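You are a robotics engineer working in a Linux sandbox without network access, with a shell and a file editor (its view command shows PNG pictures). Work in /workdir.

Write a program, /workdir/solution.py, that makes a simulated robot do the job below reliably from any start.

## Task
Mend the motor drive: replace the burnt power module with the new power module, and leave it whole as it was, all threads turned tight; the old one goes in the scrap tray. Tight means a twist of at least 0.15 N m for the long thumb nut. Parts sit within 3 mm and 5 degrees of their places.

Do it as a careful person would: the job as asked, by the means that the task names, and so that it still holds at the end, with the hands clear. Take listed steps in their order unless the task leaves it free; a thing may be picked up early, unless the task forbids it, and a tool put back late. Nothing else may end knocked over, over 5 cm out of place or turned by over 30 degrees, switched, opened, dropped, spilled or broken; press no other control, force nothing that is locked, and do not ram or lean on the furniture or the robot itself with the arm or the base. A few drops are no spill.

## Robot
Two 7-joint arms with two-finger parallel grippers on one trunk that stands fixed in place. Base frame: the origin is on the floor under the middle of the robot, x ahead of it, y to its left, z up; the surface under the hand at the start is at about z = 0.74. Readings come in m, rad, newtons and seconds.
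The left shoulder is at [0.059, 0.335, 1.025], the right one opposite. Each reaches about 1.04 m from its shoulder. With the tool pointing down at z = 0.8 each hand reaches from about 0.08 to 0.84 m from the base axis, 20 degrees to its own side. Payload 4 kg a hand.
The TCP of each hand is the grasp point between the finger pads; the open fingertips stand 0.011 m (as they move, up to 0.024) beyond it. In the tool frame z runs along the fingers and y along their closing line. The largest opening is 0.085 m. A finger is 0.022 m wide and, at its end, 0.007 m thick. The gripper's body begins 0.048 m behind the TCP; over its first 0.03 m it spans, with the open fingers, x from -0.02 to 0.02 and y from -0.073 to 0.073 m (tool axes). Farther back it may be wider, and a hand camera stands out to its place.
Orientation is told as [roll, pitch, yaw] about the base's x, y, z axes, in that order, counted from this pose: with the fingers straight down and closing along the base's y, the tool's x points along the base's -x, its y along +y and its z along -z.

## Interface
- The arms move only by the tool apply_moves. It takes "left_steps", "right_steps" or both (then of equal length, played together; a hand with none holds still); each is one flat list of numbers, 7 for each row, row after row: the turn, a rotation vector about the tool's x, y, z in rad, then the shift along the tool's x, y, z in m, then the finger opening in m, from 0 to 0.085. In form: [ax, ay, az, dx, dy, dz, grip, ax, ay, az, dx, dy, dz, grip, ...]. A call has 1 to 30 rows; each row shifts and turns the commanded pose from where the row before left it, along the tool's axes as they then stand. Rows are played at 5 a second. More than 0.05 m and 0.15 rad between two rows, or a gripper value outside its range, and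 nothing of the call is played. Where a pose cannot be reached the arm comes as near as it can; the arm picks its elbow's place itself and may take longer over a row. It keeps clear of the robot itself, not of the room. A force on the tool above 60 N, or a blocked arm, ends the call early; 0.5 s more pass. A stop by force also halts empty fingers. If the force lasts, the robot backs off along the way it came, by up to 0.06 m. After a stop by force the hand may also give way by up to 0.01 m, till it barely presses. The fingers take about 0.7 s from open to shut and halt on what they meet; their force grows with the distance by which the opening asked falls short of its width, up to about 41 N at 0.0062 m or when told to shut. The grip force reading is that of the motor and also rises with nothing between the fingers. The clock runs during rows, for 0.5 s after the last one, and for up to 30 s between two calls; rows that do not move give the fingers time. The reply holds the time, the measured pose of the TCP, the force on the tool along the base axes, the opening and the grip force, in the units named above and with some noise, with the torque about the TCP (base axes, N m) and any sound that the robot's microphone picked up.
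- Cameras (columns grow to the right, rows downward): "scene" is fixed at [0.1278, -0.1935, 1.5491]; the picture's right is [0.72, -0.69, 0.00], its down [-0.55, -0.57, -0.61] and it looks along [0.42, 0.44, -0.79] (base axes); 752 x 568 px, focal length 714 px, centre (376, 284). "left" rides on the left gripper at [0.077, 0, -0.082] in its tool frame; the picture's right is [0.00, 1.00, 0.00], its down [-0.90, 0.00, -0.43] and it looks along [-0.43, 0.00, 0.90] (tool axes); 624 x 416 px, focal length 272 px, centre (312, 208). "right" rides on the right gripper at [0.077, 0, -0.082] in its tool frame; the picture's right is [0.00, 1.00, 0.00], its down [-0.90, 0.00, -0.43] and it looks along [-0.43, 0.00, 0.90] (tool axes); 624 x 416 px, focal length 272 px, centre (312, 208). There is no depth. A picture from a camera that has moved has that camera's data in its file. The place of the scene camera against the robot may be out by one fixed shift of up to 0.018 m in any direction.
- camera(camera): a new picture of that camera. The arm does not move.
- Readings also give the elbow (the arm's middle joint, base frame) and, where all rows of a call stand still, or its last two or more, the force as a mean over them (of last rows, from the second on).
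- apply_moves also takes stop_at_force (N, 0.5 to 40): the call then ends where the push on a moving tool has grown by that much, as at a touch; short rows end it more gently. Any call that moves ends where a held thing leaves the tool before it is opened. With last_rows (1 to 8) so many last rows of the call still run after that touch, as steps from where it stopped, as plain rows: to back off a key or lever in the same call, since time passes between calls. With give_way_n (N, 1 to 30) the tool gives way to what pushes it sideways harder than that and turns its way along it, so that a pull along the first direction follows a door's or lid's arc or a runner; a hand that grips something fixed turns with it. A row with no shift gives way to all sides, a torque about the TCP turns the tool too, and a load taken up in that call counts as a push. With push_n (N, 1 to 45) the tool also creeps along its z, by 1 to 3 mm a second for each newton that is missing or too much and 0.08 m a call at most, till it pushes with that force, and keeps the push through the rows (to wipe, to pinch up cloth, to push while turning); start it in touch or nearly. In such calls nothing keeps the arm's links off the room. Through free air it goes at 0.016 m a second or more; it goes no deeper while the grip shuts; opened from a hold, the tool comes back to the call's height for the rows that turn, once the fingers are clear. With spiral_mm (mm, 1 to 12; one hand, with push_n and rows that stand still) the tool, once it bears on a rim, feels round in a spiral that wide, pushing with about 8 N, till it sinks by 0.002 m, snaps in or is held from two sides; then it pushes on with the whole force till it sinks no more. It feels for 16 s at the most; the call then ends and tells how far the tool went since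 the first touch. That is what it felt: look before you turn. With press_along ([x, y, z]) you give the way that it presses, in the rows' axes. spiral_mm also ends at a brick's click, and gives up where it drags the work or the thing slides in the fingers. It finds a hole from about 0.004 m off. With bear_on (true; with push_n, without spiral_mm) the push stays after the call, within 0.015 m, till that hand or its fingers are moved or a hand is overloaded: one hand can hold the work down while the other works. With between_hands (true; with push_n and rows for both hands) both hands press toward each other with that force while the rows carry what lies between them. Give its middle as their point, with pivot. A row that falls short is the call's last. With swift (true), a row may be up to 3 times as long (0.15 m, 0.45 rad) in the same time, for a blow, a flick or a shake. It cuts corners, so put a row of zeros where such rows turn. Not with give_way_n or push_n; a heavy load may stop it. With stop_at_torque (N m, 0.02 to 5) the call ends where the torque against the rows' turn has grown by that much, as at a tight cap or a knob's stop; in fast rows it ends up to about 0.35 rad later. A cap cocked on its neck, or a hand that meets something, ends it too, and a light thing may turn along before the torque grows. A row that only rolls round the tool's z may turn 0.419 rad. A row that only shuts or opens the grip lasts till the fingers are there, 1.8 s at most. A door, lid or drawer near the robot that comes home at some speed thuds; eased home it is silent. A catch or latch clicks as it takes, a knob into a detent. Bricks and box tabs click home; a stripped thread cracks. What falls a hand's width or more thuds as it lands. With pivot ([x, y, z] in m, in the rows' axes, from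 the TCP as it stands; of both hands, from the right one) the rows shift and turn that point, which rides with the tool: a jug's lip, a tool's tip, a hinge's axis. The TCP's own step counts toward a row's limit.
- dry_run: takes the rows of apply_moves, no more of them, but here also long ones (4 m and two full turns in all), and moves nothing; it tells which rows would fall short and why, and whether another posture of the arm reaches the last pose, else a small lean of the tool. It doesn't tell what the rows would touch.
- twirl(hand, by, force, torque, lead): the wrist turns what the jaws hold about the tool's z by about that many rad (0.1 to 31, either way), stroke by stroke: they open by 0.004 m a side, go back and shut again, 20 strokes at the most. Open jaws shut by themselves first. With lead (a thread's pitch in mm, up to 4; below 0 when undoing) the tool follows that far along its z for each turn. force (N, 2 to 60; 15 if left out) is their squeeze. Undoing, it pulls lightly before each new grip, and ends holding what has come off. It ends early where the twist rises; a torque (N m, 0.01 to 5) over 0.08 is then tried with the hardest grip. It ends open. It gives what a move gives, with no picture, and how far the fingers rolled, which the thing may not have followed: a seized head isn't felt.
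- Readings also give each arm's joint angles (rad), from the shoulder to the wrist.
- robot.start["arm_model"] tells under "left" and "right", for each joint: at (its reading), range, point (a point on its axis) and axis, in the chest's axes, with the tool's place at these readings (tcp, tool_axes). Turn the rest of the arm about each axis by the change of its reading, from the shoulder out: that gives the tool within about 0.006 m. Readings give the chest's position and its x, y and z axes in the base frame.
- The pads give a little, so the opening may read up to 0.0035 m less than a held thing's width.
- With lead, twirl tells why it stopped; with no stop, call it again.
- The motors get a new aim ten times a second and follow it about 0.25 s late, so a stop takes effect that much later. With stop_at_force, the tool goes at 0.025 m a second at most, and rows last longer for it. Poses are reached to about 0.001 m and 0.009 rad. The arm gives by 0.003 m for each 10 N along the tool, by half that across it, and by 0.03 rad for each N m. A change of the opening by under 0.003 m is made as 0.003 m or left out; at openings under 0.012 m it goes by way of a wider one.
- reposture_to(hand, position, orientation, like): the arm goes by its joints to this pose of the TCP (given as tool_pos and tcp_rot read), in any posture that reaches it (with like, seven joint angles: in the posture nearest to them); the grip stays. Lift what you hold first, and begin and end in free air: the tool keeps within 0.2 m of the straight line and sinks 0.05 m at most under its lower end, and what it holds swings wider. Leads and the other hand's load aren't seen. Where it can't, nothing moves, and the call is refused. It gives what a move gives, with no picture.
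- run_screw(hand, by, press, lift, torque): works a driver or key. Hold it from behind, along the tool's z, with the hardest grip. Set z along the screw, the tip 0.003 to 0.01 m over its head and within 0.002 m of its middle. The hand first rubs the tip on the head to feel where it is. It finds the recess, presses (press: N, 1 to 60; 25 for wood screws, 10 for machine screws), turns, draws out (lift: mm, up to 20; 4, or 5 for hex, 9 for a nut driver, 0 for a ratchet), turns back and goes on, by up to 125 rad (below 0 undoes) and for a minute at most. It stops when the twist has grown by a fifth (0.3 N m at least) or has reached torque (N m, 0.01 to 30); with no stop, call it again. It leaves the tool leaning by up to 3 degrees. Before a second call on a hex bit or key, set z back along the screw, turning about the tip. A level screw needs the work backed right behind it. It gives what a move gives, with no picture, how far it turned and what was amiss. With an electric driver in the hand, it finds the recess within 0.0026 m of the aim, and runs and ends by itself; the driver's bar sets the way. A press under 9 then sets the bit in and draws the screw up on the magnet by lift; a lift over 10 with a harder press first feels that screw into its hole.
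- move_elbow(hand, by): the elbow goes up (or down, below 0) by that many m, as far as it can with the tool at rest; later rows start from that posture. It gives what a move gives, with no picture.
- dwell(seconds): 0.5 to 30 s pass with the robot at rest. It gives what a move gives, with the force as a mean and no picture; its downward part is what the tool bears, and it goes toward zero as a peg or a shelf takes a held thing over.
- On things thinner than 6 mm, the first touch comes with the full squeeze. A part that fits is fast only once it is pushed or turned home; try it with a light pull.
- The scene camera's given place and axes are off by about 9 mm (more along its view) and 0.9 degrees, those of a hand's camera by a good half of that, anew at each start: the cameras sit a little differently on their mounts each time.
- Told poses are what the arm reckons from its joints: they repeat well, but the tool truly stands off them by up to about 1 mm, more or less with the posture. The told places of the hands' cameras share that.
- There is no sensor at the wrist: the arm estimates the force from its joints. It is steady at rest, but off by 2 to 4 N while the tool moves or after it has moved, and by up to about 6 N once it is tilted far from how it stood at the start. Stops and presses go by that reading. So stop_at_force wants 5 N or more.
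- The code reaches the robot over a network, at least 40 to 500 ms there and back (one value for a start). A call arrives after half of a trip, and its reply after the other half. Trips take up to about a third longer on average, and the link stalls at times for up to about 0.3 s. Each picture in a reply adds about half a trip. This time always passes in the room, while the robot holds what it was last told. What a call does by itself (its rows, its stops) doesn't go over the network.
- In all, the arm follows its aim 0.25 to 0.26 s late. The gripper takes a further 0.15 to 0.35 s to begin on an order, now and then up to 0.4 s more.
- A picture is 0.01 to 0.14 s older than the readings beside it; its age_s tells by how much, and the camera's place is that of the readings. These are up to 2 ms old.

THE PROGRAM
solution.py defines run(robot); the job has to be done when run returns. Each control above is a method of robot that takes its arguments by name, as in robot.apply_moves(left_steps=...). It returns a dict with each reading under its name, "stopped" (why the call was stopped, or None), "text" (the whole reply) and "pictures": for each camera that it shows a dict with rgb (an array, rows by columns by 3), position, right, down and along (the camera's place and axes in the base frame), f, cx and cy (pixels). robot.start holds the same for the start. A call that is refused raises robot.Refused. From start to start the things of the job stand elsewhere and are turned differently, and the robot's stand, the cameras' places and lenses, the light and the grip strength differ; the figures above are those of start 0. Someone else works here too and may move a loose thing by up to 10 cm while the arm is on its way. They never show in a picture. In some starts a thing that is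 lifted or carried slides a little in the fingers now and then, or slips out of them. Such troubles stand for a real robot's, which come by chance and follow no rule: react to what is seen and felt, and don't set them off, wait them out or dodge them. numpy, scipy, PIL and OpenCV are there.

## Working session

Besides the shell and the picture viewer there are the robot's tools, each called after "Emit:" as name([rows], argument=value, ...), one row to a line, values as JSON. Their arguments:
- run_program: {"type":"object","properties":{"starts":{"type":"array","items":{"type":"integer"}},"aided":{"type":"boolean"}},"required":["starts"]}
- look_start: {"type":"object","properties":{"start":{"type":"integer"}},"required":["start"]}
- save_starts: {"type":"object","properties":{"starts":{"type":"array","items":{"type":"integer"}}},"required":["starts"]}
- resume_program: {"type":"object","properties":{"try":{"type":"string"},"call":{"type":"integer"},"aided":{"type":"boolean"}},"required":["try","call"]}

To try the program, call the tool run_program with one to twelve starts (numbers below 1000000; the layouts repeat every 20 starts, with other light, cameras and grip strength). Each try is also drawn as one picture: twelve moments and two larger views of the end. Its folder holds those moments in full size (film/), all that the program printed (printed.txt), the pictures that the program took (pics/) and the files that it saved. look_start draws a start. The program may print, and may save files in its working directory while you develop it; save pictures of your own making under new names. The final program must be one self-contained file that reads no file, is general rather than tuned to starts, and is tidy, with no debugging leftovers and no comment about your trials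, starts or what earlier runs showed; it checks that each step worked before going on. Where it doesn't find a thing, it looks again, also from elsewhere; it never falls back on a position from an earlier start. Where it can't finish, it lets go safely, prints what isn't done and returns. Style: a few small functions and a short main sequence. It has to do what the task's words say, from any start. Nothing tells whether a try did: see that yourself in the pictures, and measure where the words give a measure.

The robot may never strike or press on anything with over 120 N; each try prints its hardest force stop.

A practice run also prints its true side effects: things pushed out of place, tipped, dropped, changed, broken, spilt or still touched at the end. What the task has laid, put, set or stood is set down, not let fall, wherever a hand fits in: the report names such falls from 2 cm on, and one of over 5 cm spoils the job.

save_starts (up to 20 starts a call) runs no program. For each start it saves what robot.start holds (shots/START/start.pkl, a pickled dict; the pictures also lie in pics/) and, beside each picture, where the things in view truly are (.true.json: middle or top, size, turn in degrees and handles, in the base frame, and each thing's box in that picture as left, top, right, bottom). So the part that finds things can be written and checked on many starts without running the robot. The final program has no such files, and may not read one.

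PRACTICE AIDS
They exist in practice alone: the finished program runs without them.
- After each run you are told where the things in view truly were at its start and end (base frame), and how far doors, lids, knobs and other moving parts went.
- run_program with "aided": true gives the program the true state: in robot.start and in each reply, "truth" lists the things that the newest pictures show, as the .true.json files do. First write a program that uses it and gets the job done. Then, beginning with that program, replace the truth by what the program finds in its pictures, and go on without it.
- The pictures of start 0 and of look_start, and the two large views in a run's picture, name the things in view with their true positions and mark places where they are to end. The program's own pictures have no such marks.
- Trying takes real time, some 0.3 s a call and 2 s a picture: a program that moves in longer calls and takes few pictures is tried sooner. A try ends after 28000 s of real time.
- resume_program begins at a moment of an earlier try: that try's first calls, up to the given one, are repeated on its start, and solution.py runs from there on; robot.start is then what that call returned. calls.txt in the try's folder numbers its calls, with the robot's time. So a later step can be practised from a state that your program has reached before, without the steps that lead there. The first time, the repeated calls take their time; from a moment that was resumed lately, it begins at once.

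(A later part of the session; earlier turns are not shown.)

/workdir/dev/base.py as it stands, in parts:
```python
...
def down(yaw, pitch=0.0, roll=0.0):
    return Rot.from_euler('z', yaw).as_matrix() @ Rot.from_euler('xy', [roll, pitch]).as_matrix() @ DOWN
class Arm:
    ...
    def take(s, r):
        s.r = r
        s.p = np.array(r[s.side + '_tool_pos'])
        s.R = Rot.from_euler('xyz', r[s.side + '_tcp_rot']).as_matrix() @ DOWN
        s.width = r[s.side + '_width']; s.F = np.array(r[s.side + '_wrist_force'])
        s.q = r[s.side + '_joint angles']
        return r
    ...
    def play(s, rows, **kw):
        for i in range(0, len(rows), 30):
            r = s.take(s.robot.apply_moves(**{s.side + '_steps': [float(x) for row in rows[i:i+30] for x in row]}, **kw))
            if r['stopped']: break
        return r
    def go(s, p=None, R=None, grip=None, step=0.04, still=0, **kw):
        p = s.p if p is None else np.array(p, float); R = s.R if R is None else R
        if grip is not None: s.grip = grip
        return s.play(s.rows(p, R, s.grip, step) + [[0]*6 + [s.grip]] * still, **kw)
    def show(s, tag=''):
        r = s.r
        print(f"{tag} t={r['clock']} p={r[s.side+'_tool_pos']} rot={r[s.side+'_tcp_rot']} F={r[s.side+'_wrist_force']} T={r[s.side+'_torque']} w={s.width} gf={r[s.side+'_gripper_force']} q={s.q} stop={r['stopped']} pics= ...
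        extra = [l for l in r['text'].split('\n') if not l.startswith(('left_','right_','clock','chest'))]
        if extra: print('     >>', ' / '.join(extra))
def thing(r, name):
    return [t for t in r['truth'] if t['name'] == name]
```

Emit:
run_program(starts=[0], aided=true)

```text
start 0: the program ran to its end; ended at 34 s after 19 calls; force stops 0; side effects: none; picture: runs/002_start0/film.png
truly, at the start (base frame, m): motor drive base middle [0.484, 0.062, 0.764], turned -72.0 degrees; new power module middle [0.51, -0.106, 0.749], turned -88.0 degrees; module cooler middle [0.484, 0.062, 0.788], turned -72.0 degrees; long thumb nut middle [0.47, 0.104, 0.796], turned -72.0 degrees; long thumb nut middle [0.497, 0.02, 0.796], turned -72.0 degrees; burnt power module middle [0.484, 0.062, 0.764], turned -72.0 degrees; scrap top [0.484, 0.276, 0.744], turned -66.0 degrees; scrap tray middle [0.484, 0.276, 0.754], turned -66.0 degrees; yellow patch plug middle [0.623, -0.288, 0.746], turned -90.0 degrees; yellow patch lead middle [0.513, -0.312, 0.743]; yellow patch plug middle [0.623, -0.336, 0.746], turned -90.0 degrees; radio module middle [0.58, 0.475, 0.749], turned -90.0 degrees; red patch plug middle [0.623, -0.392, 0.746], turned -90.0 degrees; clip-in fan middle [0.65, 0.465, 0.749], turned -90.0 degrees; red patch lead middle [0.514, -0.416, 0.743]; four-pole plug middle [0.575, 0.535, 0.751], turned -90.0 degrees
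truly, at the end (base frame, m): motor drive base middle [0.484, 0.062, 0.764], turned -72.0 degrees; new power module middle [0.51, -0.106, 0.749], turned -88.0 degrees; module cooler middle [0.484, 0.062, 0.788], turned -72.0 degrees; long thumb nut middle [0.47, 0.104, 0.796], turned -72.0 degrees; long thumb nut middle [0.497, 0.02, 0.796], turned -72.0 degrees; burnt power module middle [0.484, 0.062, 0.764], turned -72.0 degrees; scrap top [0.484, 0.276, 0.744], turned -66.0 degrees; yellow patch lead middle [0.513, -0.312, 0.743]; yellow patch plug middle [0.623, -0.288, 0.746], turned -90.0 degrees; yellow patch plug middle [0.623, -0.336, 0.746], turned -90.0 degrees; radio module middle [0.58, 0.475, 0.749], turned -90.0 degrees; four-pole plug middle [0.575, 0.535, 0.751], turned -90.0 degrees; scrap tray middle [0.484, 0.276, 0.754], turned -66.0 degrees; clip-in fan middle [0.65, 0.465, 0.749], turned -90.0 degrees; three-pole plug middle [0.64, 0.535, 0.751], turned -90.0 degrees; stub antenna middle [0.695, 0.557, 0.772], turned 90.0 degrees
7, 0.333, 0.274] F=[0.0, 0.0, 0.6] T=[-0.13, -0.08, -0.06] w=0.0852 gf=0.1 q=[0.637, 1.384, -0.635, 0.019, 0.506, 2.053, 2.724] stop=None pics=[]
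     >> right hand out of reach, approached as far as the arm can: row 7 (row 7: joint 4, 6 at its end (1 is at the shoulder); short by 0.029 m and 0.105 rad) / right joints allow a turn about the tool's z of: [5.76, -0.349]
   aim [0.5162 0.0725 0.857 ]

front t=16.0 p=[0.4794, 0.0609, 0.8541] rot=[0.002, -0.002, 0.314] F=[0.4, 0.4, -0.5] T=[-0.05, -0.05, 0.07] w=0.0852 gf=0.1 q=[0.408, 0.909, -0.696, 1.278, 0.586, 1.157, 2.311] stop=None pics=[]
     >> right joints allow a turn about the tool's z of: [6.283, -0.873]
   aim [0.4795 0.0605 0.8536]

front low t=18.6 p=[0.4398, 0.047, 0.8514] rot=[-0.007, -0.398, 0.319] F=[0.9, -1.3, 0.9] T=[0.31, 0.15, 0.07] w=0.0852 gf=0.1 q=[0.621, 0.625, -0.421, 1.852, 0.965, 0.583, 1.735] stop=None pics=[]
     >> right joints allow a turn about the tool's z of: [6.283, -1.571]
   aim [0.4396 0.0476 0.8513]

end t=24.0 p=[0.4764, 0.049, 0.8783] rot=[-0.058, -0.087, 1.525] F=[-0.5, 1.5, 1.5] T=[-0.34, -0.15, 0.03] w=0.0852 gf=0.0 q=[0.171, 1.457, -1.888, 1.422, 1.571, 1.819, 3.061] stop=None pics=[]
     >> right hand out of reach, approached as far as the arm can: row 10 (row 10: joint 7 at its end (1 is at the shoulder); short by 0.004 m and 0.105 rad) / right joints allow a turn about the tool's z of: [6.109, 0.0]
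   aim [0.4881 0.0494 0.8716]

end low t=25.6 p=[0.4764, 0.0492, 0.8785] rot=[-0.059, -0.087, 1.526] F=[-0.5, 1.5, 1.4] T=[-0.34, -0.14, 0.04] w=0.0852 gf=0.1 q=[0.173, 1.457, -1.888, 1.422, 1.571, 1.819, 3.06] stop=None pics=[]
     >> right hand out of reach, approached as far as the arm can: row 1 (row 1: joint 7 at its end (1 is at the shoulder); short by 0.014 m and 0.122 rad) / right joints allow a turn about the tool's z of: [6.109, 0.0]
   aim [0.503  0.0034 0.8646]

mod t=30.9 p=[0.5225, -0.1065, 0.8031] rot=[-0.002, 0.0, -0.002] F=[1.4, 0.8, 1.7] T=[0.05, 0.18, 0.11] w=0.0852 gf=0.1 q=[-0.171, 1.477, -1.684, 1.559, 1.477, 1.686, 1.742] stop=None pics=[]
     >> right joints allow a turn about the tool's z of: [4.887, -1.222]
   aim [ 0.5225 -0.106   0.8024]

mod low t=33.3 p=[0.5012, -0.1056, 0.8028] rot=[0.0, -0.4, 0.002] F=[2.4, -0.4, 0.2] T=[0.17, 0.45, 0.03] w=0.0852 gf=0.0 q=[-0.161, 1.417, -1.595, 2.007, 1.805, 1.635, 1.302] stop=None pics=[]
     >> right joints allow a turn about the tool's z of: [4.363, -1.745]
   aim [ 0.5007 -0.106   0.8031]
```

```bash
cd /workdir; ls runs/002_start0 runs/002_start0/pics; cat runs/002_start0/calls.txt | cut -c1-200; head -c 1800 runs/002_start0/printed.txt; python3 -c "
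import glob, numpy as np, cv2
fs=sorted(glob.glob('runs/002_start0/pics/*right.png'))[1:]
print(fs)
ims=[cv2.imread(f) for f in fs]
"
```

```text
runs/002_start0:
calls.txt
film
film.png
pics
printed.txt
solution.py

runs/002_start0/pics:
000_left.json
000_left.png
000_right.json
000_right.png
000_scene.json
000_scene.png
004_right.json
004_right.png
007_right.json
007_right.png
009_right.json
009_right.png
012_right.json
012_right.png
016_right.json
016_right.png
018_right.json
018_right.png
022_right.json
022_right.png
024_right.json
024_right.png
1 2.1 s apply_moves
2 5.2 s apply_moves
3 5.6 s camera
4 12.8 s apply_moves
5 13.2 s camera
6 16.0 s apply_moves
7 16.4 s camera
8 18.6 s apply_moves
9 19.0 s camera
10 20.4 s apply_moves
11 24.0 s apply_moves
12 24.4 s camera
13 25.6 s apply_moves
14 26.0 s camera
15 27.4 s apply_moves
16 30.9 s apply_moves
17 31.3 s camera
18 33.3 s apply_moves
19 33.7 s camera
<class 'list'>
left away t=2.1 p=[0.3995, 0.4499, 1.0511] rot=[-0.002, -0.004, 0.0] F=[-1.1, -3.6, 0.9] T=[0.6, -0.43, -0.02] w=0.0852 gf=0.0 q=[-1.304, 0.386, -1.325, 1.674, 0.379, 1.379, 3.065] stop=None pics=[]
     >> left joints allow a turn about the tool's z of: [0.698, -6.283]
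sheet t=5.2 p=[0.7289, 0.0792, 0.9848] rot=[0.0, -0.368, 0.0] F=[-0.5, -1.9, 0.7] T=[0.37, -0.04, 0.31] w=0.0852 gf=0.1 q=[0.628, 1.22, -0.361, 0.026, 0.574, 1.595, 2.541] stop=None pics=[]
     >> right hand out of reach, approached as far as the arm can: row 8 (row 8: joint 4 at its end (1 is at the shoulder); short by 0.03 m and 0.035 rad) / right joints allow a turn about the tool's z of: [5.585, -0.524]
   aim [0.751  0.1    0.9838]
['stopped', 'text', 'taken', 'truth', 'pictures']
top t=12.8 p=[0.5415, 0.072, 0.8717] rot=[-0.007, 0.333, 0.274] F=[0.0, 0.0, 0.6] T=[-0.13, -0.08, -0.06] w=0.0852 gf=0.1 q=[0.637, 1.384, -0.635, 0.019, 0.506, 2.053, 2.724] stop=None pics=[]
     >> right hand out of reach, approached as far as the arm can: row 7 (row 7: joint 4, 6 at its end (1 is at the shoulder); short by 0.029 m and 0.105 rad) / right joints allow a turn about the tool's z of: [5.76, -0.349]
   aim [0.5162 0.0725 0.857 ]

front t=16.0 p=[0.4794, 0.0609, 0.8541] rot=[0.002, -0.002, 0.314] F=[0.4, 0.4, -0.5] T=[-0.05, -0.05, 0.07] w=0.0852 gf=0.1 q=[0.408, 0.909, -0.696, 1.278, 0.586, 1.157, 2.311] stop=None pics=[]
     >> right joints allow a turn about the tool's z of: [6.283, -0.873]
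   aim [0.4795 0.0605 0.8536]

front low t=18.6 p=[0.4398, 0.047, 0.8514] rot=[-0.007, -0.398, 0.319] F=[0.9, -1.3, 0.9] T=[0.31, 0.15, 0.07] w=0.0852 gf=0.1 q=[0.621, 0.625, -0.421, 1.852, 0.965, 0.583, 1.735] stop=None pics=[]
     >> right joints allow a turn about the tool's z of: [6.283, -1.571]
  ['runs/002_start0/pics/004_right.png', 'runs/002_start0/pics/007_right.png', 'runs/002_start0/pics/009_right.png', 'runs/002_start0/pics/012_right.png', 'runs/002_start0/pics/016_right.png', 'runs/002_start0/pics/018_right.png', 'runs/002_start0/pics/022_right.png', 'runs/002_start0/pics/024_right.png']
```

```bash
cd /workdir; cat > dev/mont.py <<'EOF'
import sys, numpy as np, cv2
def mont(ims, out, cols=2, scale=1.0):
    ims=[cv2.imread(i) if isinstance(i,str) else i for i in ims]
    h=max(i.shape[0] for i in ims); w=max(i.shape[1] for i in ims)
    ims=[cv2.copyMakeBorder(i,0,h-i.shape[0],0,w-i.shape[1],cv2.BORDER_CONSTANT) for i in ims]
    while len(ims)%cols: ims.append(np.zeros_like(ims[0]))
    m=np.vstack([np.hstack(ims[k:k+cols]) for k in range(0,len(ims),cols)])
    if scale!=1: m=cv2.resize(m,None,fx=scale,fy=scale,interpolation=cv2.INTER_CUBIC if scale>1 else cv2.INTER_AREA)
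    cv2.imwrite(out,m)
if __name__=='__main__':
    mont(sys.argv[4:], sys.argv[1], int(sys.argv[2]), float(sys.argv[3]))
EOF
P=runs/002_start0/pics; python3 -c "
import cv2,sys
sys.path.insert(0,'dev')
from mont import mont
P='$P/'
mont([P+'004_right.png'],'tmp/a.png',1,2)
a=cv2.imread('tmp/a.png'); cv2.imwrite('tmp/a.png',a[::-1,::-1])
mont([cv2.imread(P+f'{k:03d}_right.png')[80:340,150:480] for k in (7,9,12,16,22,24)],'tmp/b.png',2,2.2)
"
```

```text
(no output)
```

View /workdir/tmp/a.png

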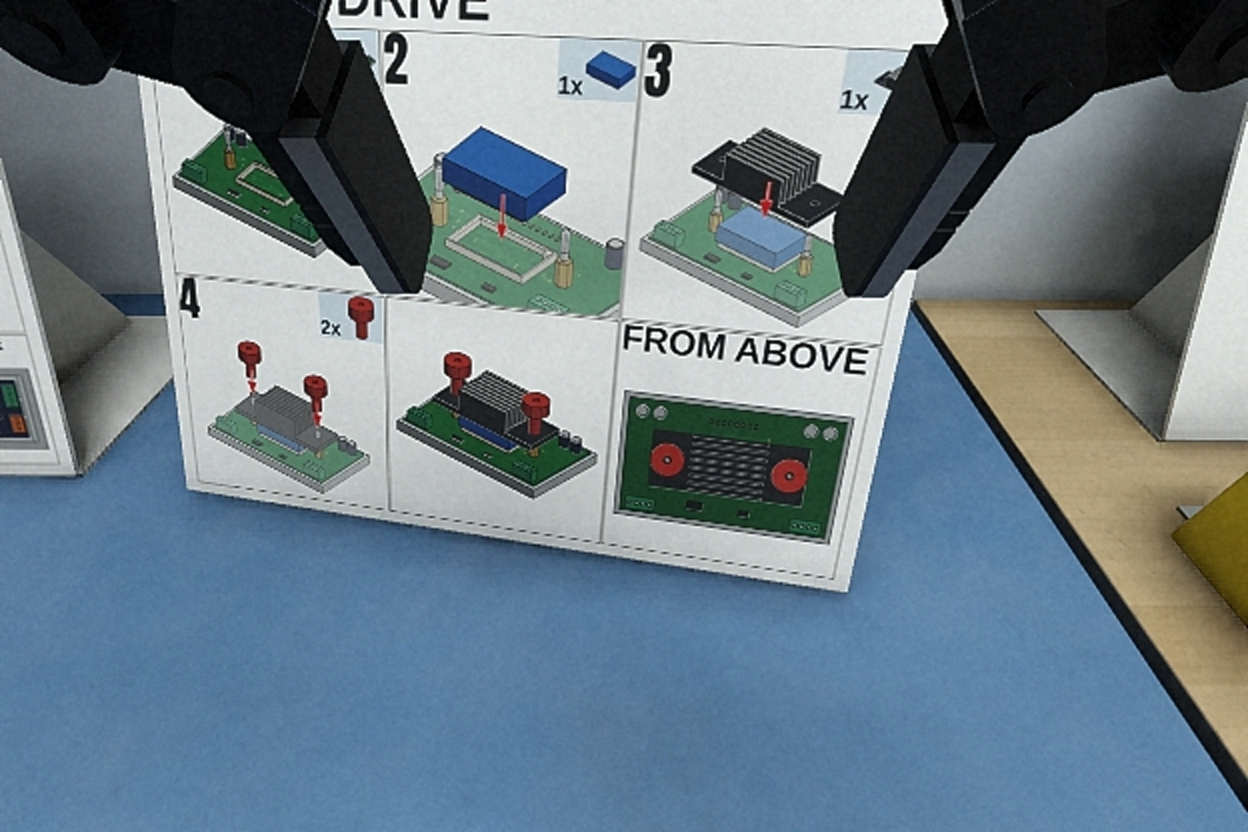

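View /workdir/tmp/b.png

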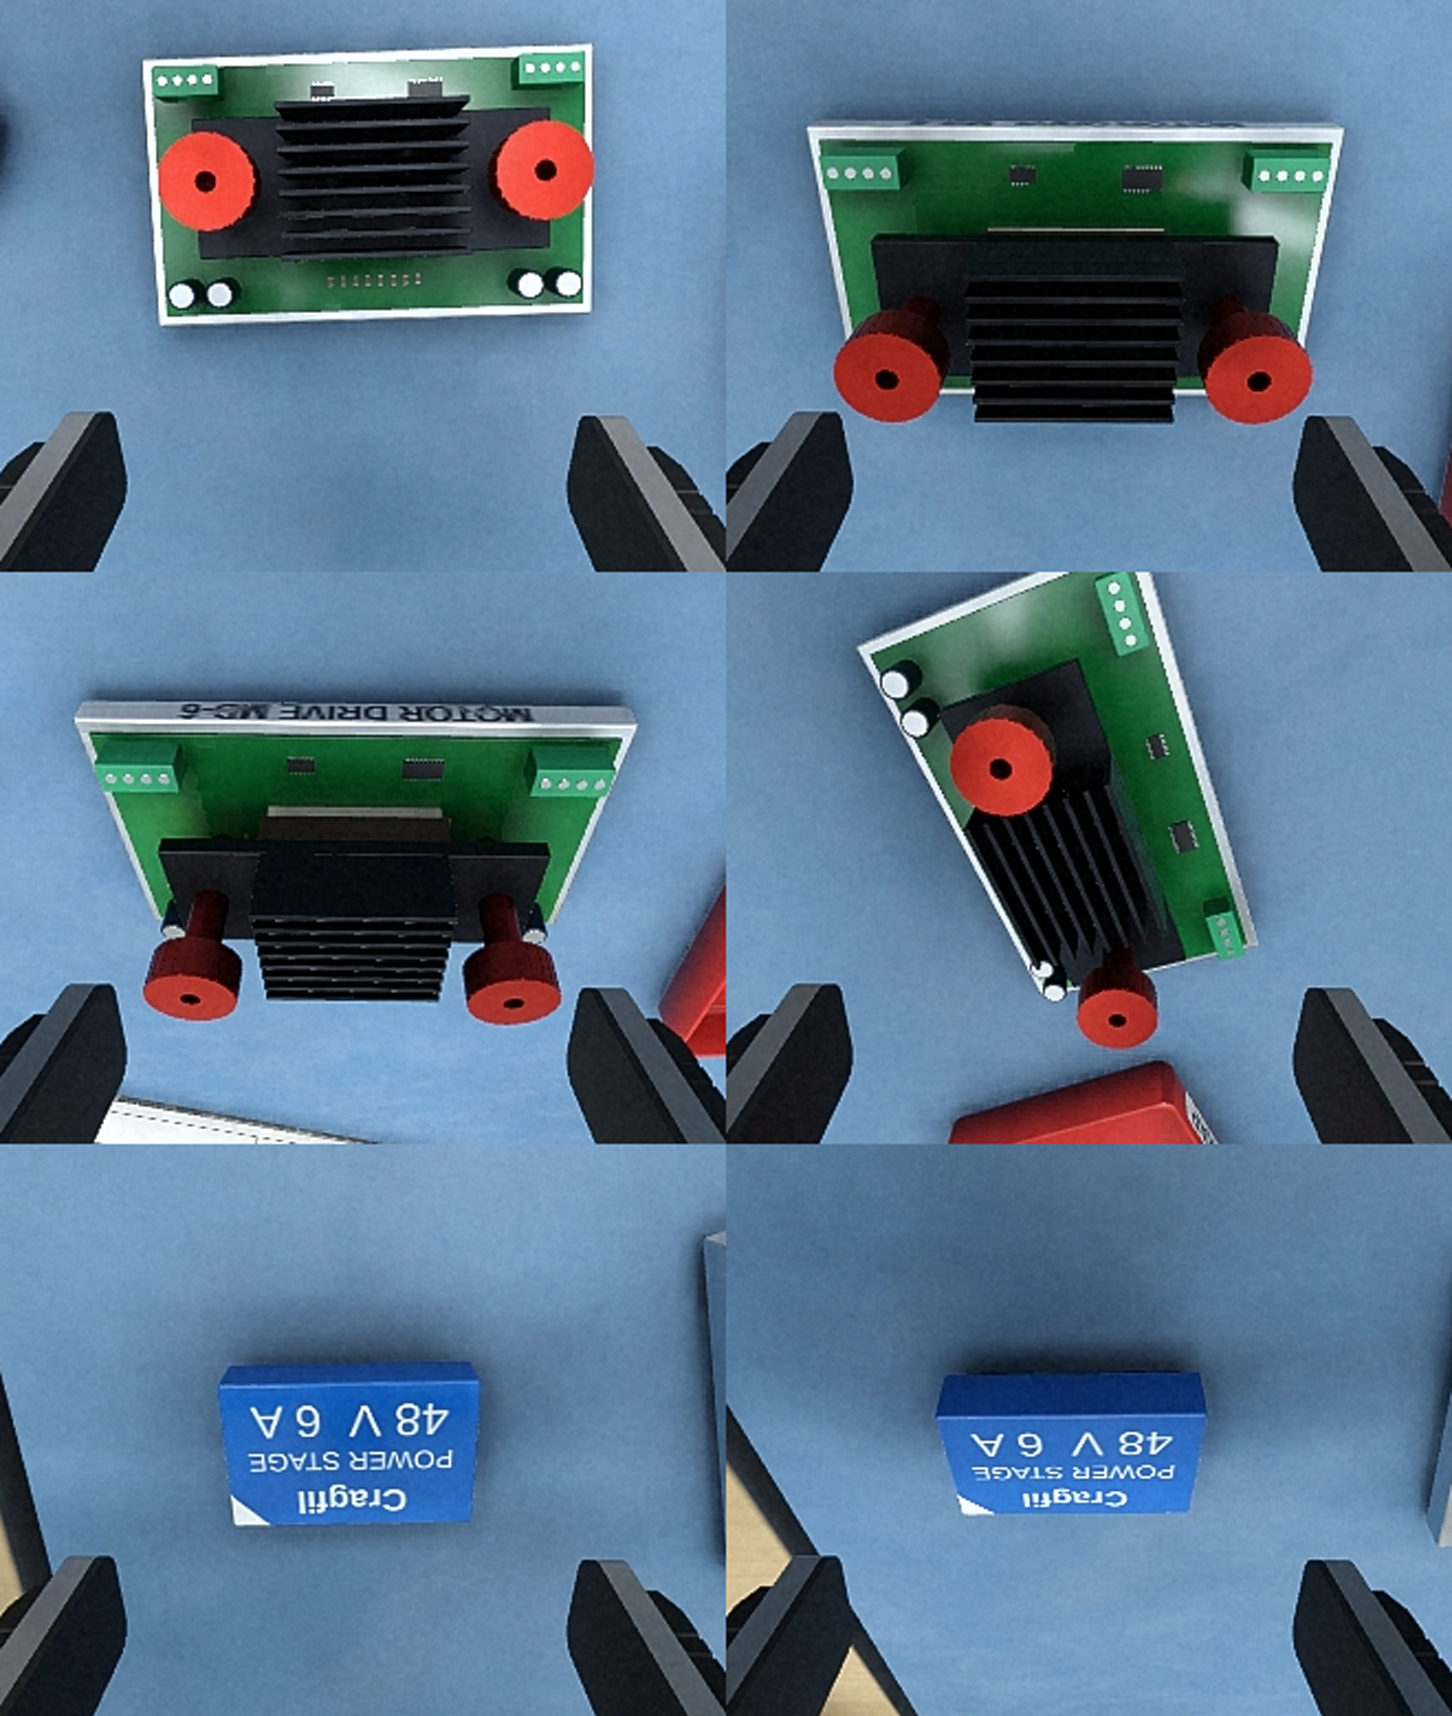

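```bash
cd /workdir; cat dev/base.py > solution.py; cat >> solution.py <<'EOF'
def tr(robot, cam='right'):
    r = robot.camera(camera=cam)
    print('   truth:', ' | '.join(f"{t['name'][:9]} {t['centre']} y{t['yaw']} t{t['tilt']}" for t in r['truth'] if t['name'] in ('motor drive base','long thumb nut','module cooler','burnt power module','new power module')))
    return r
def run(robot):
    A = Arm(robot, 'right'); L = Arm(robot, 'left')
    b = thing(robot.start, 'motor drive base')[0]
    c = np.array(b['centre']); yaw = np.radians(b['yaw'])
    u = np.array([np.cos(yaw), np.sin(yaw), 0])
    L.go([0.45, 0.45, 1.05]); 
    n = c + 0.044 * u
    A.go([n[0], n[1], 0.88], down(yaw), 0.045, still=2); A.show('above'); tr(robot)
    A.go([n[0], n[1], 0.826], down(yaw), still=2); A.show('at'); tr(robot)
    for k in range(4):
        A.take(robot.twirl(hand='right', by=-12.5, force=20, torque=0.6, lead=-1.0)); A.show('twirl'); tr(robot)
        if A.width < 0.028: break
EOF
```

```text
(no output)
```

Emit:
run_program(starts=[0], aided=true)

```text
start 0: the program ran to its end; ended at 242 s after 13 calls; force stops 0; side effects: dr nut1 is still touched; picture: runs/003_start0/film.png
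truly, at the start (base frame, m): motor drive base middle [0.484, 0.062, 0.764], turned -72.0 degrees; new power module middle [0.51, -0.106, 0.749], turned -88.0 degrees; module cooler middle [0.484, 0.062, 0.788], turned -72.0 degrees; long thumb nut middle [0.47, 0.104, 0.796], turned -72.0 degrees; long thumb nut middle [0.497, 0.02, 0.796], turned -72.0 degrees; burnt power module middle [0.484, 0.062, 0.764], turned -72.0 degrees; scrap top [0.484, 0.276, 0.744], turned -66.0 degrees; scrap tray middle [0.484, 0.276, 0.754], turned -66.0 degrees; yellow patch plug middle [0.623, -0.288, 0.746], turned -90.0 degrees; yellow patch lead middle [0.513, -0.312, 0.743]; yellow patch plug middle [0.623, -0.336, 0.746], turned -90.0 degrees; radio module middle [0.58, 0.475, 0.749], turned -90.0 degrees; red patch plug middle [0.623, -0.392, 0.746], turned -90.0 degrees; clip-in fan middle [0.65, 0.465, 0.749], turned -90.0 degrees; red patch lead middle [0.514, -0.416, 0.743]; four-pole plug middle [0.575, 0.535, 0.751], turned -90.0 degrees
truly, at the end (base frame, m): motor drive base middle [0.485, 0.061, 0.764], turned -71.0 degrees; new power module middle [0.51, -0.106, 0.749], turned -88.0 degrees; module cooler middle [0.485, 0.061, 0.788], turned -71.0 degrees; long thumb nut middle [0.471, 0.103, 0.796], turned -71.0 degrees; long thumb nut middle [0.499, 0.019, 0.806], turned 44.0 degrees; burnt power module middle [0.485, 0.061, 0.764], turned -71.0 degrees; scrap top [0.484, 0.276, 0.744], turned -66.0 degrees; scrap tray middle [0.484, 0.276, 0.754], turned -66.0 degrees; radio module middle [0.58, 0.475, 0.749], turned -90.0 degrees; four-pole plug middle [0.575, 0.535, 0.751], turned -90.0 degrees; yellow patch plug middle [0.623, -0.288, 0.746],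 turned -90.0 degrees; yellow patch lead middle [0.513, -0.312, 0.743]; clip-in fan middle [0.65, 0.465, 0.749], turned -90.0 degrees; three-pole plug middle [0.64, 0.535, 0.751], turned -90.0 degrees; stub antenna middle [0.695, 0.557, 0.772], turned 90.0 degrees; node chassis middle [0.6, 0.66, 0.761], turned -90.0 degrees
] stop=None pics=[]
     >> right joints allow a turn about the tool's z of: [4.887, -2.443]
   truth: motor dri [0.484, 0.062, 0.764] y-72.0 t0 | new power [0.51, -0.106, 0.749] y-88.0 t0 | module co [0.484, 0.062, 0.788] y-72.0 t0 | long thum [0.47, 0.104, 0.796] y-72.0 t0 | long thum [0.497, 0.02, 0.796] y-72.0 t0 | burnt pow [0.484, 0.062, 0.764] y-72.0 t0
twirl t=82.1 p=[0.4975, 0.0198, 0.829] rot=[-0.005, -0.009, -1.328] F=[-1.1, -0.6, -0.5] T=[0.2, -0.02, -0.01] w=0.0376 gf=0.0 q=[0.501, 0.836, -0.326, 1.358, 0.291, 1.002, 0.927] stop=None pics=[]
     >> fingers rolled: -12.497 / strokes: 6
   truth: motor dri [0.484, 0.062, 0.764] y-72.0 t0 | new power [0.51, -0.106, 0.749] y-88.0 t0 | module co [0.484, 0.062, 0.788] y-72.0 t0 | long thum [0.47, 0.103, 0.796] y-72.0 t0 | long thum [0.497, 0.02, 0.798] y-77.0 t0 | burnt pow [0.484, 0.062, 0.764] y-72.0 t0
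twirl t=156.1 p=[0.4972, 0.0204, 0.8308] rot=[-0.006, -0.019, -1.4] F=[0.8, -0.7, 0.0] T=[0.01, 0.18, 0.11] w=0.0376 gf=0.0 q=[0.503, 0.838, -0.333, 1.347, 0.305, 1.019, 0.843] stop=None pics=[]
     >> fingers rolled: -12.497 / strokes: 6
   truth: motor dri [0.484, 0.061, 0.764] y-72.0 t0 | new power [0.51, -0.106, 0.749] y-88.0 t0 | module co [0.484, 0.062, 0.788] y-72.0 t0 | long thum [0.47, 0.103, 0.796] y-72.0 t0 | long thum [0.497, 0.02, 0.8] y-81.0 t0 | burnt pow [0.484, 0.061, 0.764] y-72.0 t0
twirl t=230.9 p=[0.4994, 0.0198, 0.8333] rot=[0.002, -0.018, -1.466] F=[0.4, -1.1, 0.6] T=[0.36, 0.0, 0.11] w=0.0376 gf=0.0 q=[0.506, 0.833, -0.325, 1.349, 0.3, 1.016, 0.784] stop=None pics=[]
     >> fingers rolled: -12.497 / strokes: 6
   truth: motor dri [0.485, 0.061, 0.764] y-71.0 t0 | new power [0.51, -0.106, 0.749] y-88.0 t0 | module co [0.485, 0.061, 0.788] y-71.0 t0 | long thum [0.471, 0.103, 0.796] y-71.0 t0 | long thum [0.499, 0.019, 0.801] y-86.0 t0 | burnt pow [0.485, 0.061, 0.764] y-71.0 t0
twirl t=240.8 p=[0.4997, 0.0202, 0.8387] rot=[-0.012, 0.01, 0.803] F=[1.1, -0.1, 1.4] T=[0.04, 0.08, 0.15] w=0.0248 gf=40.9 q=[0.267, 0.972, -0.857, 1.326, 0.752, 1.187, 2.754] stop=it has come off its thread and is still held pics=[]
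     >> fingers rolled: -2.269 / strokes: 2 / stopped: it has come off its thread and is still held
   truth: motor dri [0.485, 0.061, 0.764] y-71.0 t0 | new power [0.51, -0.106, 0.749] y-88.0 t0 | module co [0.485, 0.061, 0.788] y-71.0 t0 | long thum [0.471, 0.103, 0.796] y-71.0 t0 | long thum [0.499, 0.019, 0.806] y44.0 t2 | burnt pow [0.485, 0.061, 0.764] y-71.0 t0
```

```bash
cd /workdir; ls runs/003_start0/pics/*right.png runs/003_start0/film; cat runs/003_start0/calls.txt; python3 dev/mont.py tmp/a.png 2 1.2 $(ls runs/003_start0/pics/*right.png | sed -n '2p;3p;5p;7p')
```

```text
runs/003_start0/pics/000_right.png
runs/003_start0/pics/003_right.png
runs/003_start0/pics/006_right.png
runs/003_start0/pics/009_right.png
runs/003_start0/pics/012_right.png
runs/003_start0/pics/015_right.png
runs/003_start0/pics/017_right.png

runs/003_start0/film:
00_0s.png
01_0s.png
02_5s.png
03_5s.png
04_82s.png
05_82s.png
06_156s.png
07_156s.png
08_231s.png
09_231s.png
10_242s.png
11_242s.png
1 1.9 s apply_moves
2 5.0 s apply_moves
3 5.4 s camera
4 7.3 s apply_moves
5 7.7 s camera
6 82.1 s twirl
7 82.5 s camera
8 156.1 s twirl
9 156.5 s camera
10 230.9 s twirl
11 231.3 s camera
12 240.8 s twirl
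13 241.2 s camera
```

View /workdir/tmp/a.png

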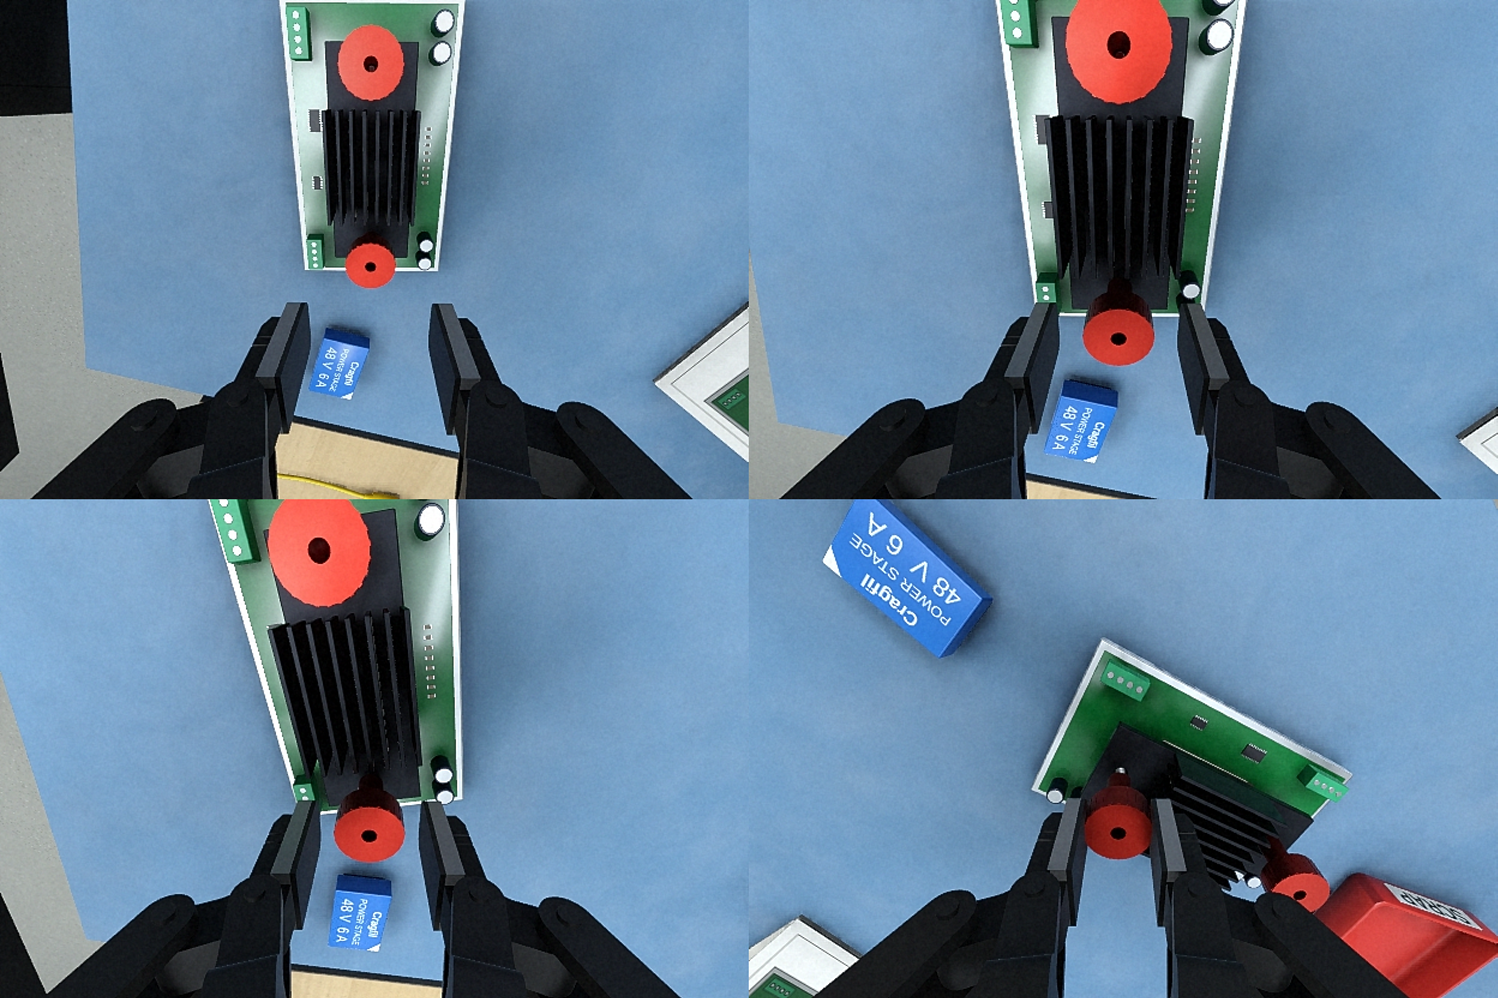

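View /workdir/runs/003_start0/film.png

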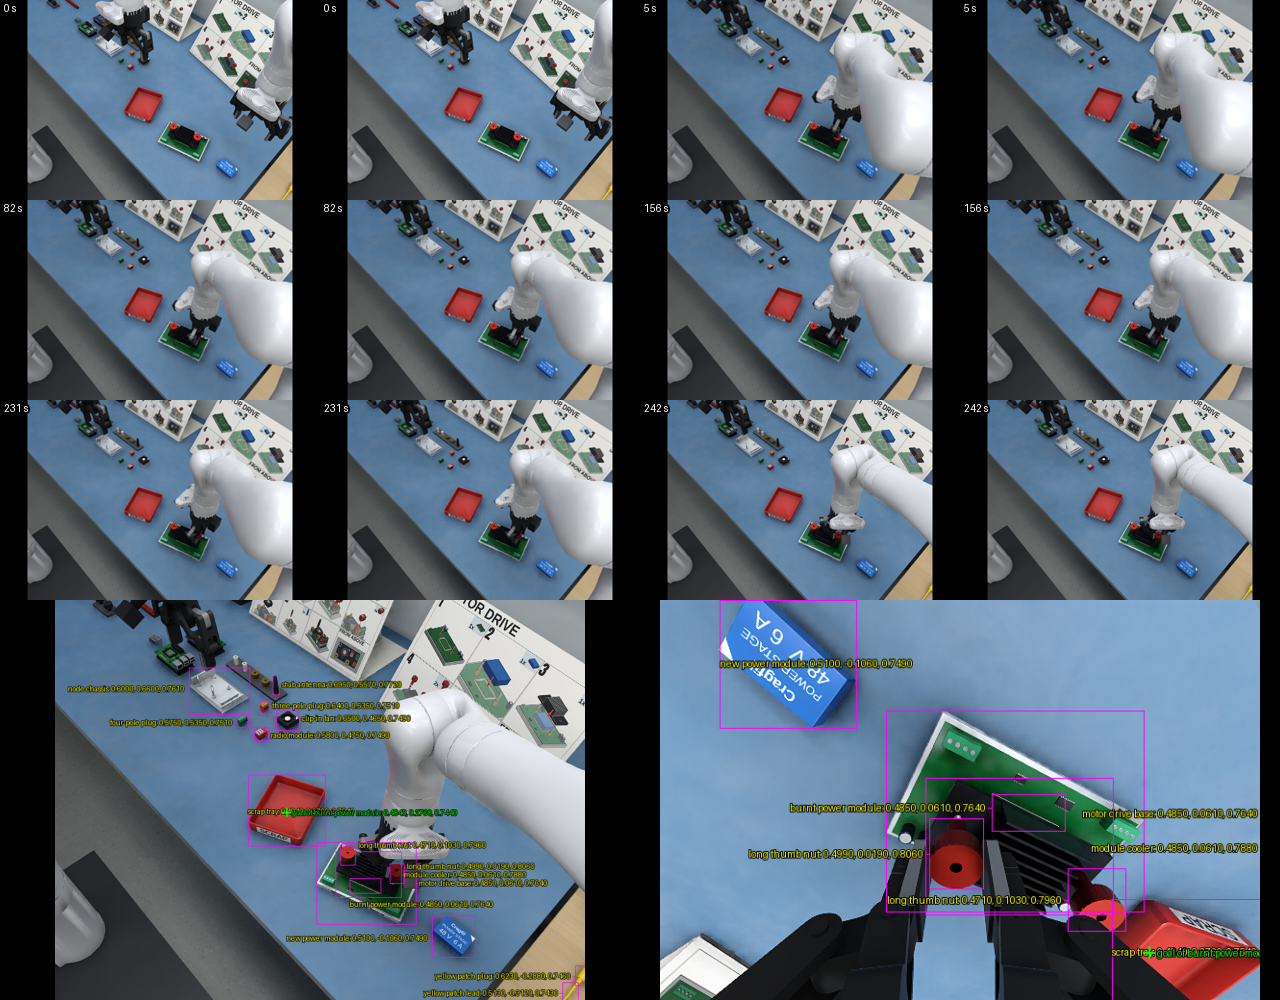

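```bash
cd /workdir; cat >> dev/base.py <<'EOF'
def tr(robot, cam='right', names=('motor drive base','long thumb nut','module cooler','burnt power module','new power module')):
    r = robot.camera(camera=cam)
    print('   truth:', ' | '.join(f"{t['name'][:6]} {t['centre']} y{t['yaw']} t{t['tilt']}" for t in r['truth'] if t['name'] in names))
    return r
EOF
python3 - <<'EOF'
import re
s=open('/workdir/dev/base.py').read()
s=s.replace("""gf={r[s.side+'_gripper_force']} q={s.q} stop={r['stopped']} pics={list(r.get('pictures',{}))}")""","""gf={r[s.side+'_gripper_force']} stop={r['stopped']}")""")
s=s.replace("('left_','right_','clock','chest')","('left_','right_','clock','chest','right joints','left joints')")
open('/workdir/dev/base.py','w').write(s)
EOF
cat dev/base.py > solution.py; cat >> solution.py <<'EOF'
def run(robot):
    robot.start = robot.dwell(seconds=0.5)
    A = Arm(robot, 'right'); A.grip = 0.0
    N = ('long thumb nut',)
    A.show('start')
    A.go(A.p + [0, 0, 0.04], still=2); A.show('lift'); tr(robot, names=N)
    yaw = np.radians(-71)
    for k in range(3):
        A.go([0.38, -0.05, 0.86], down(yaw), still=2); A.show('over')
    A.play([[0]*7]*2); A.show('zero')
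    A.play([[0,0,0,0.0005,0,0,0]]+[[0]*7]*2); A.show('x-0.5mm')
    A.play([[0,0,0,0.0005,0,0,0]]+[[0]*7]*2); A.show('x-0.5mm')
    tr(robot, names=N)
    A.go([0.38, -0.05, 0.795], down(yaw), still=2); A.show('low'); tr(robot, names=N)
    A.go([0.38, -0.05, 0.780], down(yaw), step=0.001, stop_at_force=5); A.show('touch'); tr(robot, names=N)
    A.play([[0]*7]*2); A.show('zero')
    A.play([[0]*6+[0.034]]*3); A.show('open'); tr(robot, names=N)
    A.go(A.p + [0, 0, 0.08], grip=0.045); A.show('up'); tr(robot, names=N)
    A.go([0.471, 0.103, 0.88], down(yaw), 0.045, still=2)
    A.go([0.471, 0.103, 0.824], down(yaw), still=2); A.show('at'); tr(robot)
    for k in range(3):
        A.take(robot.twirl(hand='right', by=-31, force=10, torque=0.6, lead=-1.0)); A.show('twirl'); tr(robot)
        if A.width < 0.028: break
    A.grip = 0
    A.go(A.p + [0, 0, 0.04], still=2); A.show('lift'); tr(robot, names=N)
    A.go([0.36, 0.03, 0.87], down(yaw), still=2); A.show('over')
    A.go([0.36, 0.03, 0.793], down(yaw), still=2); A.show('low'); tr(robot, names=N)
    A.go([0.36, 0.03, 0.778], down(yaw), step=0.001, stop_at_force=5); A.show('touch'); tr(robot, names=N)
    A.play([[0]*6+[0.034]]*3); A.show('open'); tr(robot, names=N)
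    A.go(A.p + [0, 0, 0.08], grip=0.065); A.show('up'); tr(robot, names=N)
    A.go([0.485, 0.061, 0.87], down(yaw), still=2); tr(robot)
    A.go([0.485, 0.061, 0.803], down(yaw), still=2); A.show('at cooler'); tr(robot)
    A.play([[0]*7]*2); A.grip = 0; A.show('shut'); tr(robot)
    A.go(A.p + [0, 0, 0.03], step=0.004, still=2); A.show('lift'); tr(robot)
EOF
```

```text
(no output)
```

Emit:
resume_program(try="003_start0", call=12, aided=true)

```text
start 0: the program ran to its end; ended at 515 s after 47 calls; force stops 0; side effects: dr sink is still touched; picture: runs/004_start0/film.png
truly, at the start (base frame, m): motor drive base middle [0.484, 0.062, 0.764], turned -72.0 degrees; new power module middle [0.51, -0.106, 0.749], turned -88.0 degrees; module cooler middle [0.484, 0.062, 0.788], turned -72.0 degrees; long thumb nut middle [0.47, 0.104, 0.796], turned -72.0 degrees; long thumb nut middle [0.497, 0.02, 0.796], turned -72.0 degrees; burnt power module middle [0.484, 0.062, 0.764], turned -72.0 degrees; scrap top [0.484, 0.276, 0.744], turned -66.0 degrees; scrap tray middle [0.484, 0.276, 0.754], turned -66.0 degrees; yellow patch plug middle [0.623, -0.288, 0.746], turned -90.0 degrees; yellow patch lead middle [0.513, -0.312, 0.743]; yellow patch plug middle [0.623, -0.336, 0.746], turned -90.0 degrees; radio module middle [0.58, 0.475, 0.749], turned -90.0 degrees; red patch plug middle [0.623, -0.392, 0.746], turned -90.0 degrees; clip-in fan middle [0.65, 0.465, 0.749], turned -90.0 degrees; red patch lead middle [0.514, -0.416, 0.743]; four-pole plug middle [0.575, 0.535, 0.751], turned -90.0 degrees
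truly, at the end (base frame, m): motor drive base middle [0.485, 0.06, 0.764], turned -69.0 degrees; new power module middle [0.51, -0.106, 0.749], turned -88.0 degrees; module cooler middle [0.485, 0.061, 0.816], turned -70.0 degrees; long thumb nut middle [0.36, 0.029, 0.757], turned -78.0 degrees; long thumb nut middle [0.379, -0.048, 0.757], turned -73.0 degrees; burnt power module middle [0.485, 0.061, 0.764], turned -68.0 degrees; scrap top [0.484, 0.276, 0.744], turned -66.0 degrees; scrap tray middle [0.484, 0.276, 0.754], turned -66.0 degrees; radio module middle [0.58, 0.475, 0.749], turned -90.0 degrees; four-pole plug middle [0.575, 0.535, 0.751], turned -90.0 degrees; clip-in fan middle [0.65, 0.465, 0.749], turned -90.0 degrees; three-pole plug middle [0.64, 0.535, 0.751], turned -90.0 degrees; stub antenna middle [0.695, 0.557, 0.772], turned 90.0 degrees; node chassis middle [0.6, 0.66, 0.761], turned -90.0 degrees; brass thumb nut middle [0.695, 0.595, 0.755], turned 90.0 degrees; brass thumb nut middle [0.695, 0.635, 0.755], turned 90.0 degrees
36, 0.029, 0.762] y-78.0 t1 | long t [0.379, -0.048, 0.757] y-73.0 t0
touch t=497.8 p=[0.3598, 0.0298, 0.7884] rot=[-0.005, 0.0, -1.241] F=[-0.7, 2.0, -0.9] T=[-0.34, -0.37, 0.26] w=0.0248 gf=40.9 stop=stopped in row 10 (right hand): the force on the tool changed by as much as was asked; the commanded pose now lies on the row's line, as far along as the tool got
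     >> stopped in row 10 (right hand): the force on the tool changed by as much as was asked; the commanded pose now lies on the row's line, as far along as the tool got
   truth: long t [0.36, 0.029, 0.757] y-78.0 t1 | long t [0.379, -0.048, 0.757] y-73.0 t0
open t=500.3 p=[0.3598, 0.0298, 0.7884] rot=[-0.005, 0.0, -1.241] F=[-0.7, 1.9, -1.2] T=[-0.32, -0.37, 0.27] w=0.0343 gf=0.0 stop=None
   truth: long t [0.36, 0.029, 0.757] y-78.0 t0 | long t [0.379, -0.048, 0.757] y-73.0 t0
up t=502.6 p=[0.3586, 0.03, 0.8684] rot=[-0.003, 0.0, -1.241] F=[-0.3, -0.3, -0.1] T=[0.16, -0.05, 0.21] w=0.0655 gf=0.0 stop=None
   truth: long t [0.36, 0.029, 0.757] y-78.0 t0 | long t [0.379, -0.048, 0.757] y-73.0 t0
   truth: motor  [0.487, 0.062, 0.764] y-65.0 t0 | new po [0.51, -0.106, 0.749] y-88.0 t0 | module [0.487, 0.062, 0.788] y-65.0 t0 | long t [0.36, 0.029, 0.757] y-78.0 t0 | long t [0.379, -0.048, 0.757] y-73.0 t0 | burnt  [0.487, 0.062, 0.764] y-65.0 t0
at cooler t=507.6 p=[0.4853, 0.0615, 0.8036] rot=[0.005, -0.007, -1.232] F=[0.5, -1.7, 0.4] T=[0.22, 0.07, 0.23] w=0.0655 gf=0.1 stop=None
   truth: motor  [0.487, 0.062, 0.764] y-65.0 t0 | new po [0.51, -0.106, 0.749] y-88.0 t0 | module [0.487, 0.062, 0.788] y-65.0 t0 | long t [0.36, 0.029, 0.757] y-78.0 t0 | long t [0.379, -0.048, 0.757] y-73.0 t0 | burnt  [0.487, 0.062, 0.764] y-65.0 t0
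shut t=510.5 p=[0.4864, 0.0617, 0.8047] rot=[0.009, -0.003, -1.229] F=[3.2, -0.9, 0.3] T=[0.14, -0.21, 0.39] w=0.0451 gf=39.7 stop=None
   truth: motor  [0.487, 0.062, 0.764] y-66.0 t0 | new po [0.51, -0.106, 0.749] y-88.0 t0 | module [0.487, 0.062, 0.788] y-67.0 t0 | long t [0.36, 0.029, 0.757] y-78.0 t0 | long t [0.379, -0.048, 0.757] y-73.0 t0 | burnt  [0.487, 0.062, 0.764] y-66.0 t0
lift t=514.0 p=[0.4849, 0.0611, 0.8331] rot=[0.002, -0.003, -1.239] F=[-0.7, -0.6, -1.8] T=[0.16, -0.15, 0.06] w=0.0444 gf=36.4 stop=None
   truth: motor  [0.485, 0.06, 0.764] y-69.0 t0 | new po [0.51, -0.106, 0.749] y-88.0 t0 | module [0.485, 0.061, 0.816] y-70.0 t0 | long t [0.36, 0.029, 0.757] y-78.0 t0 | long t [0.379, -0.048, 0.757] y-73.0 t0 | burnt  [0.485, 0.061, 0.764] y-68.0 t0
```

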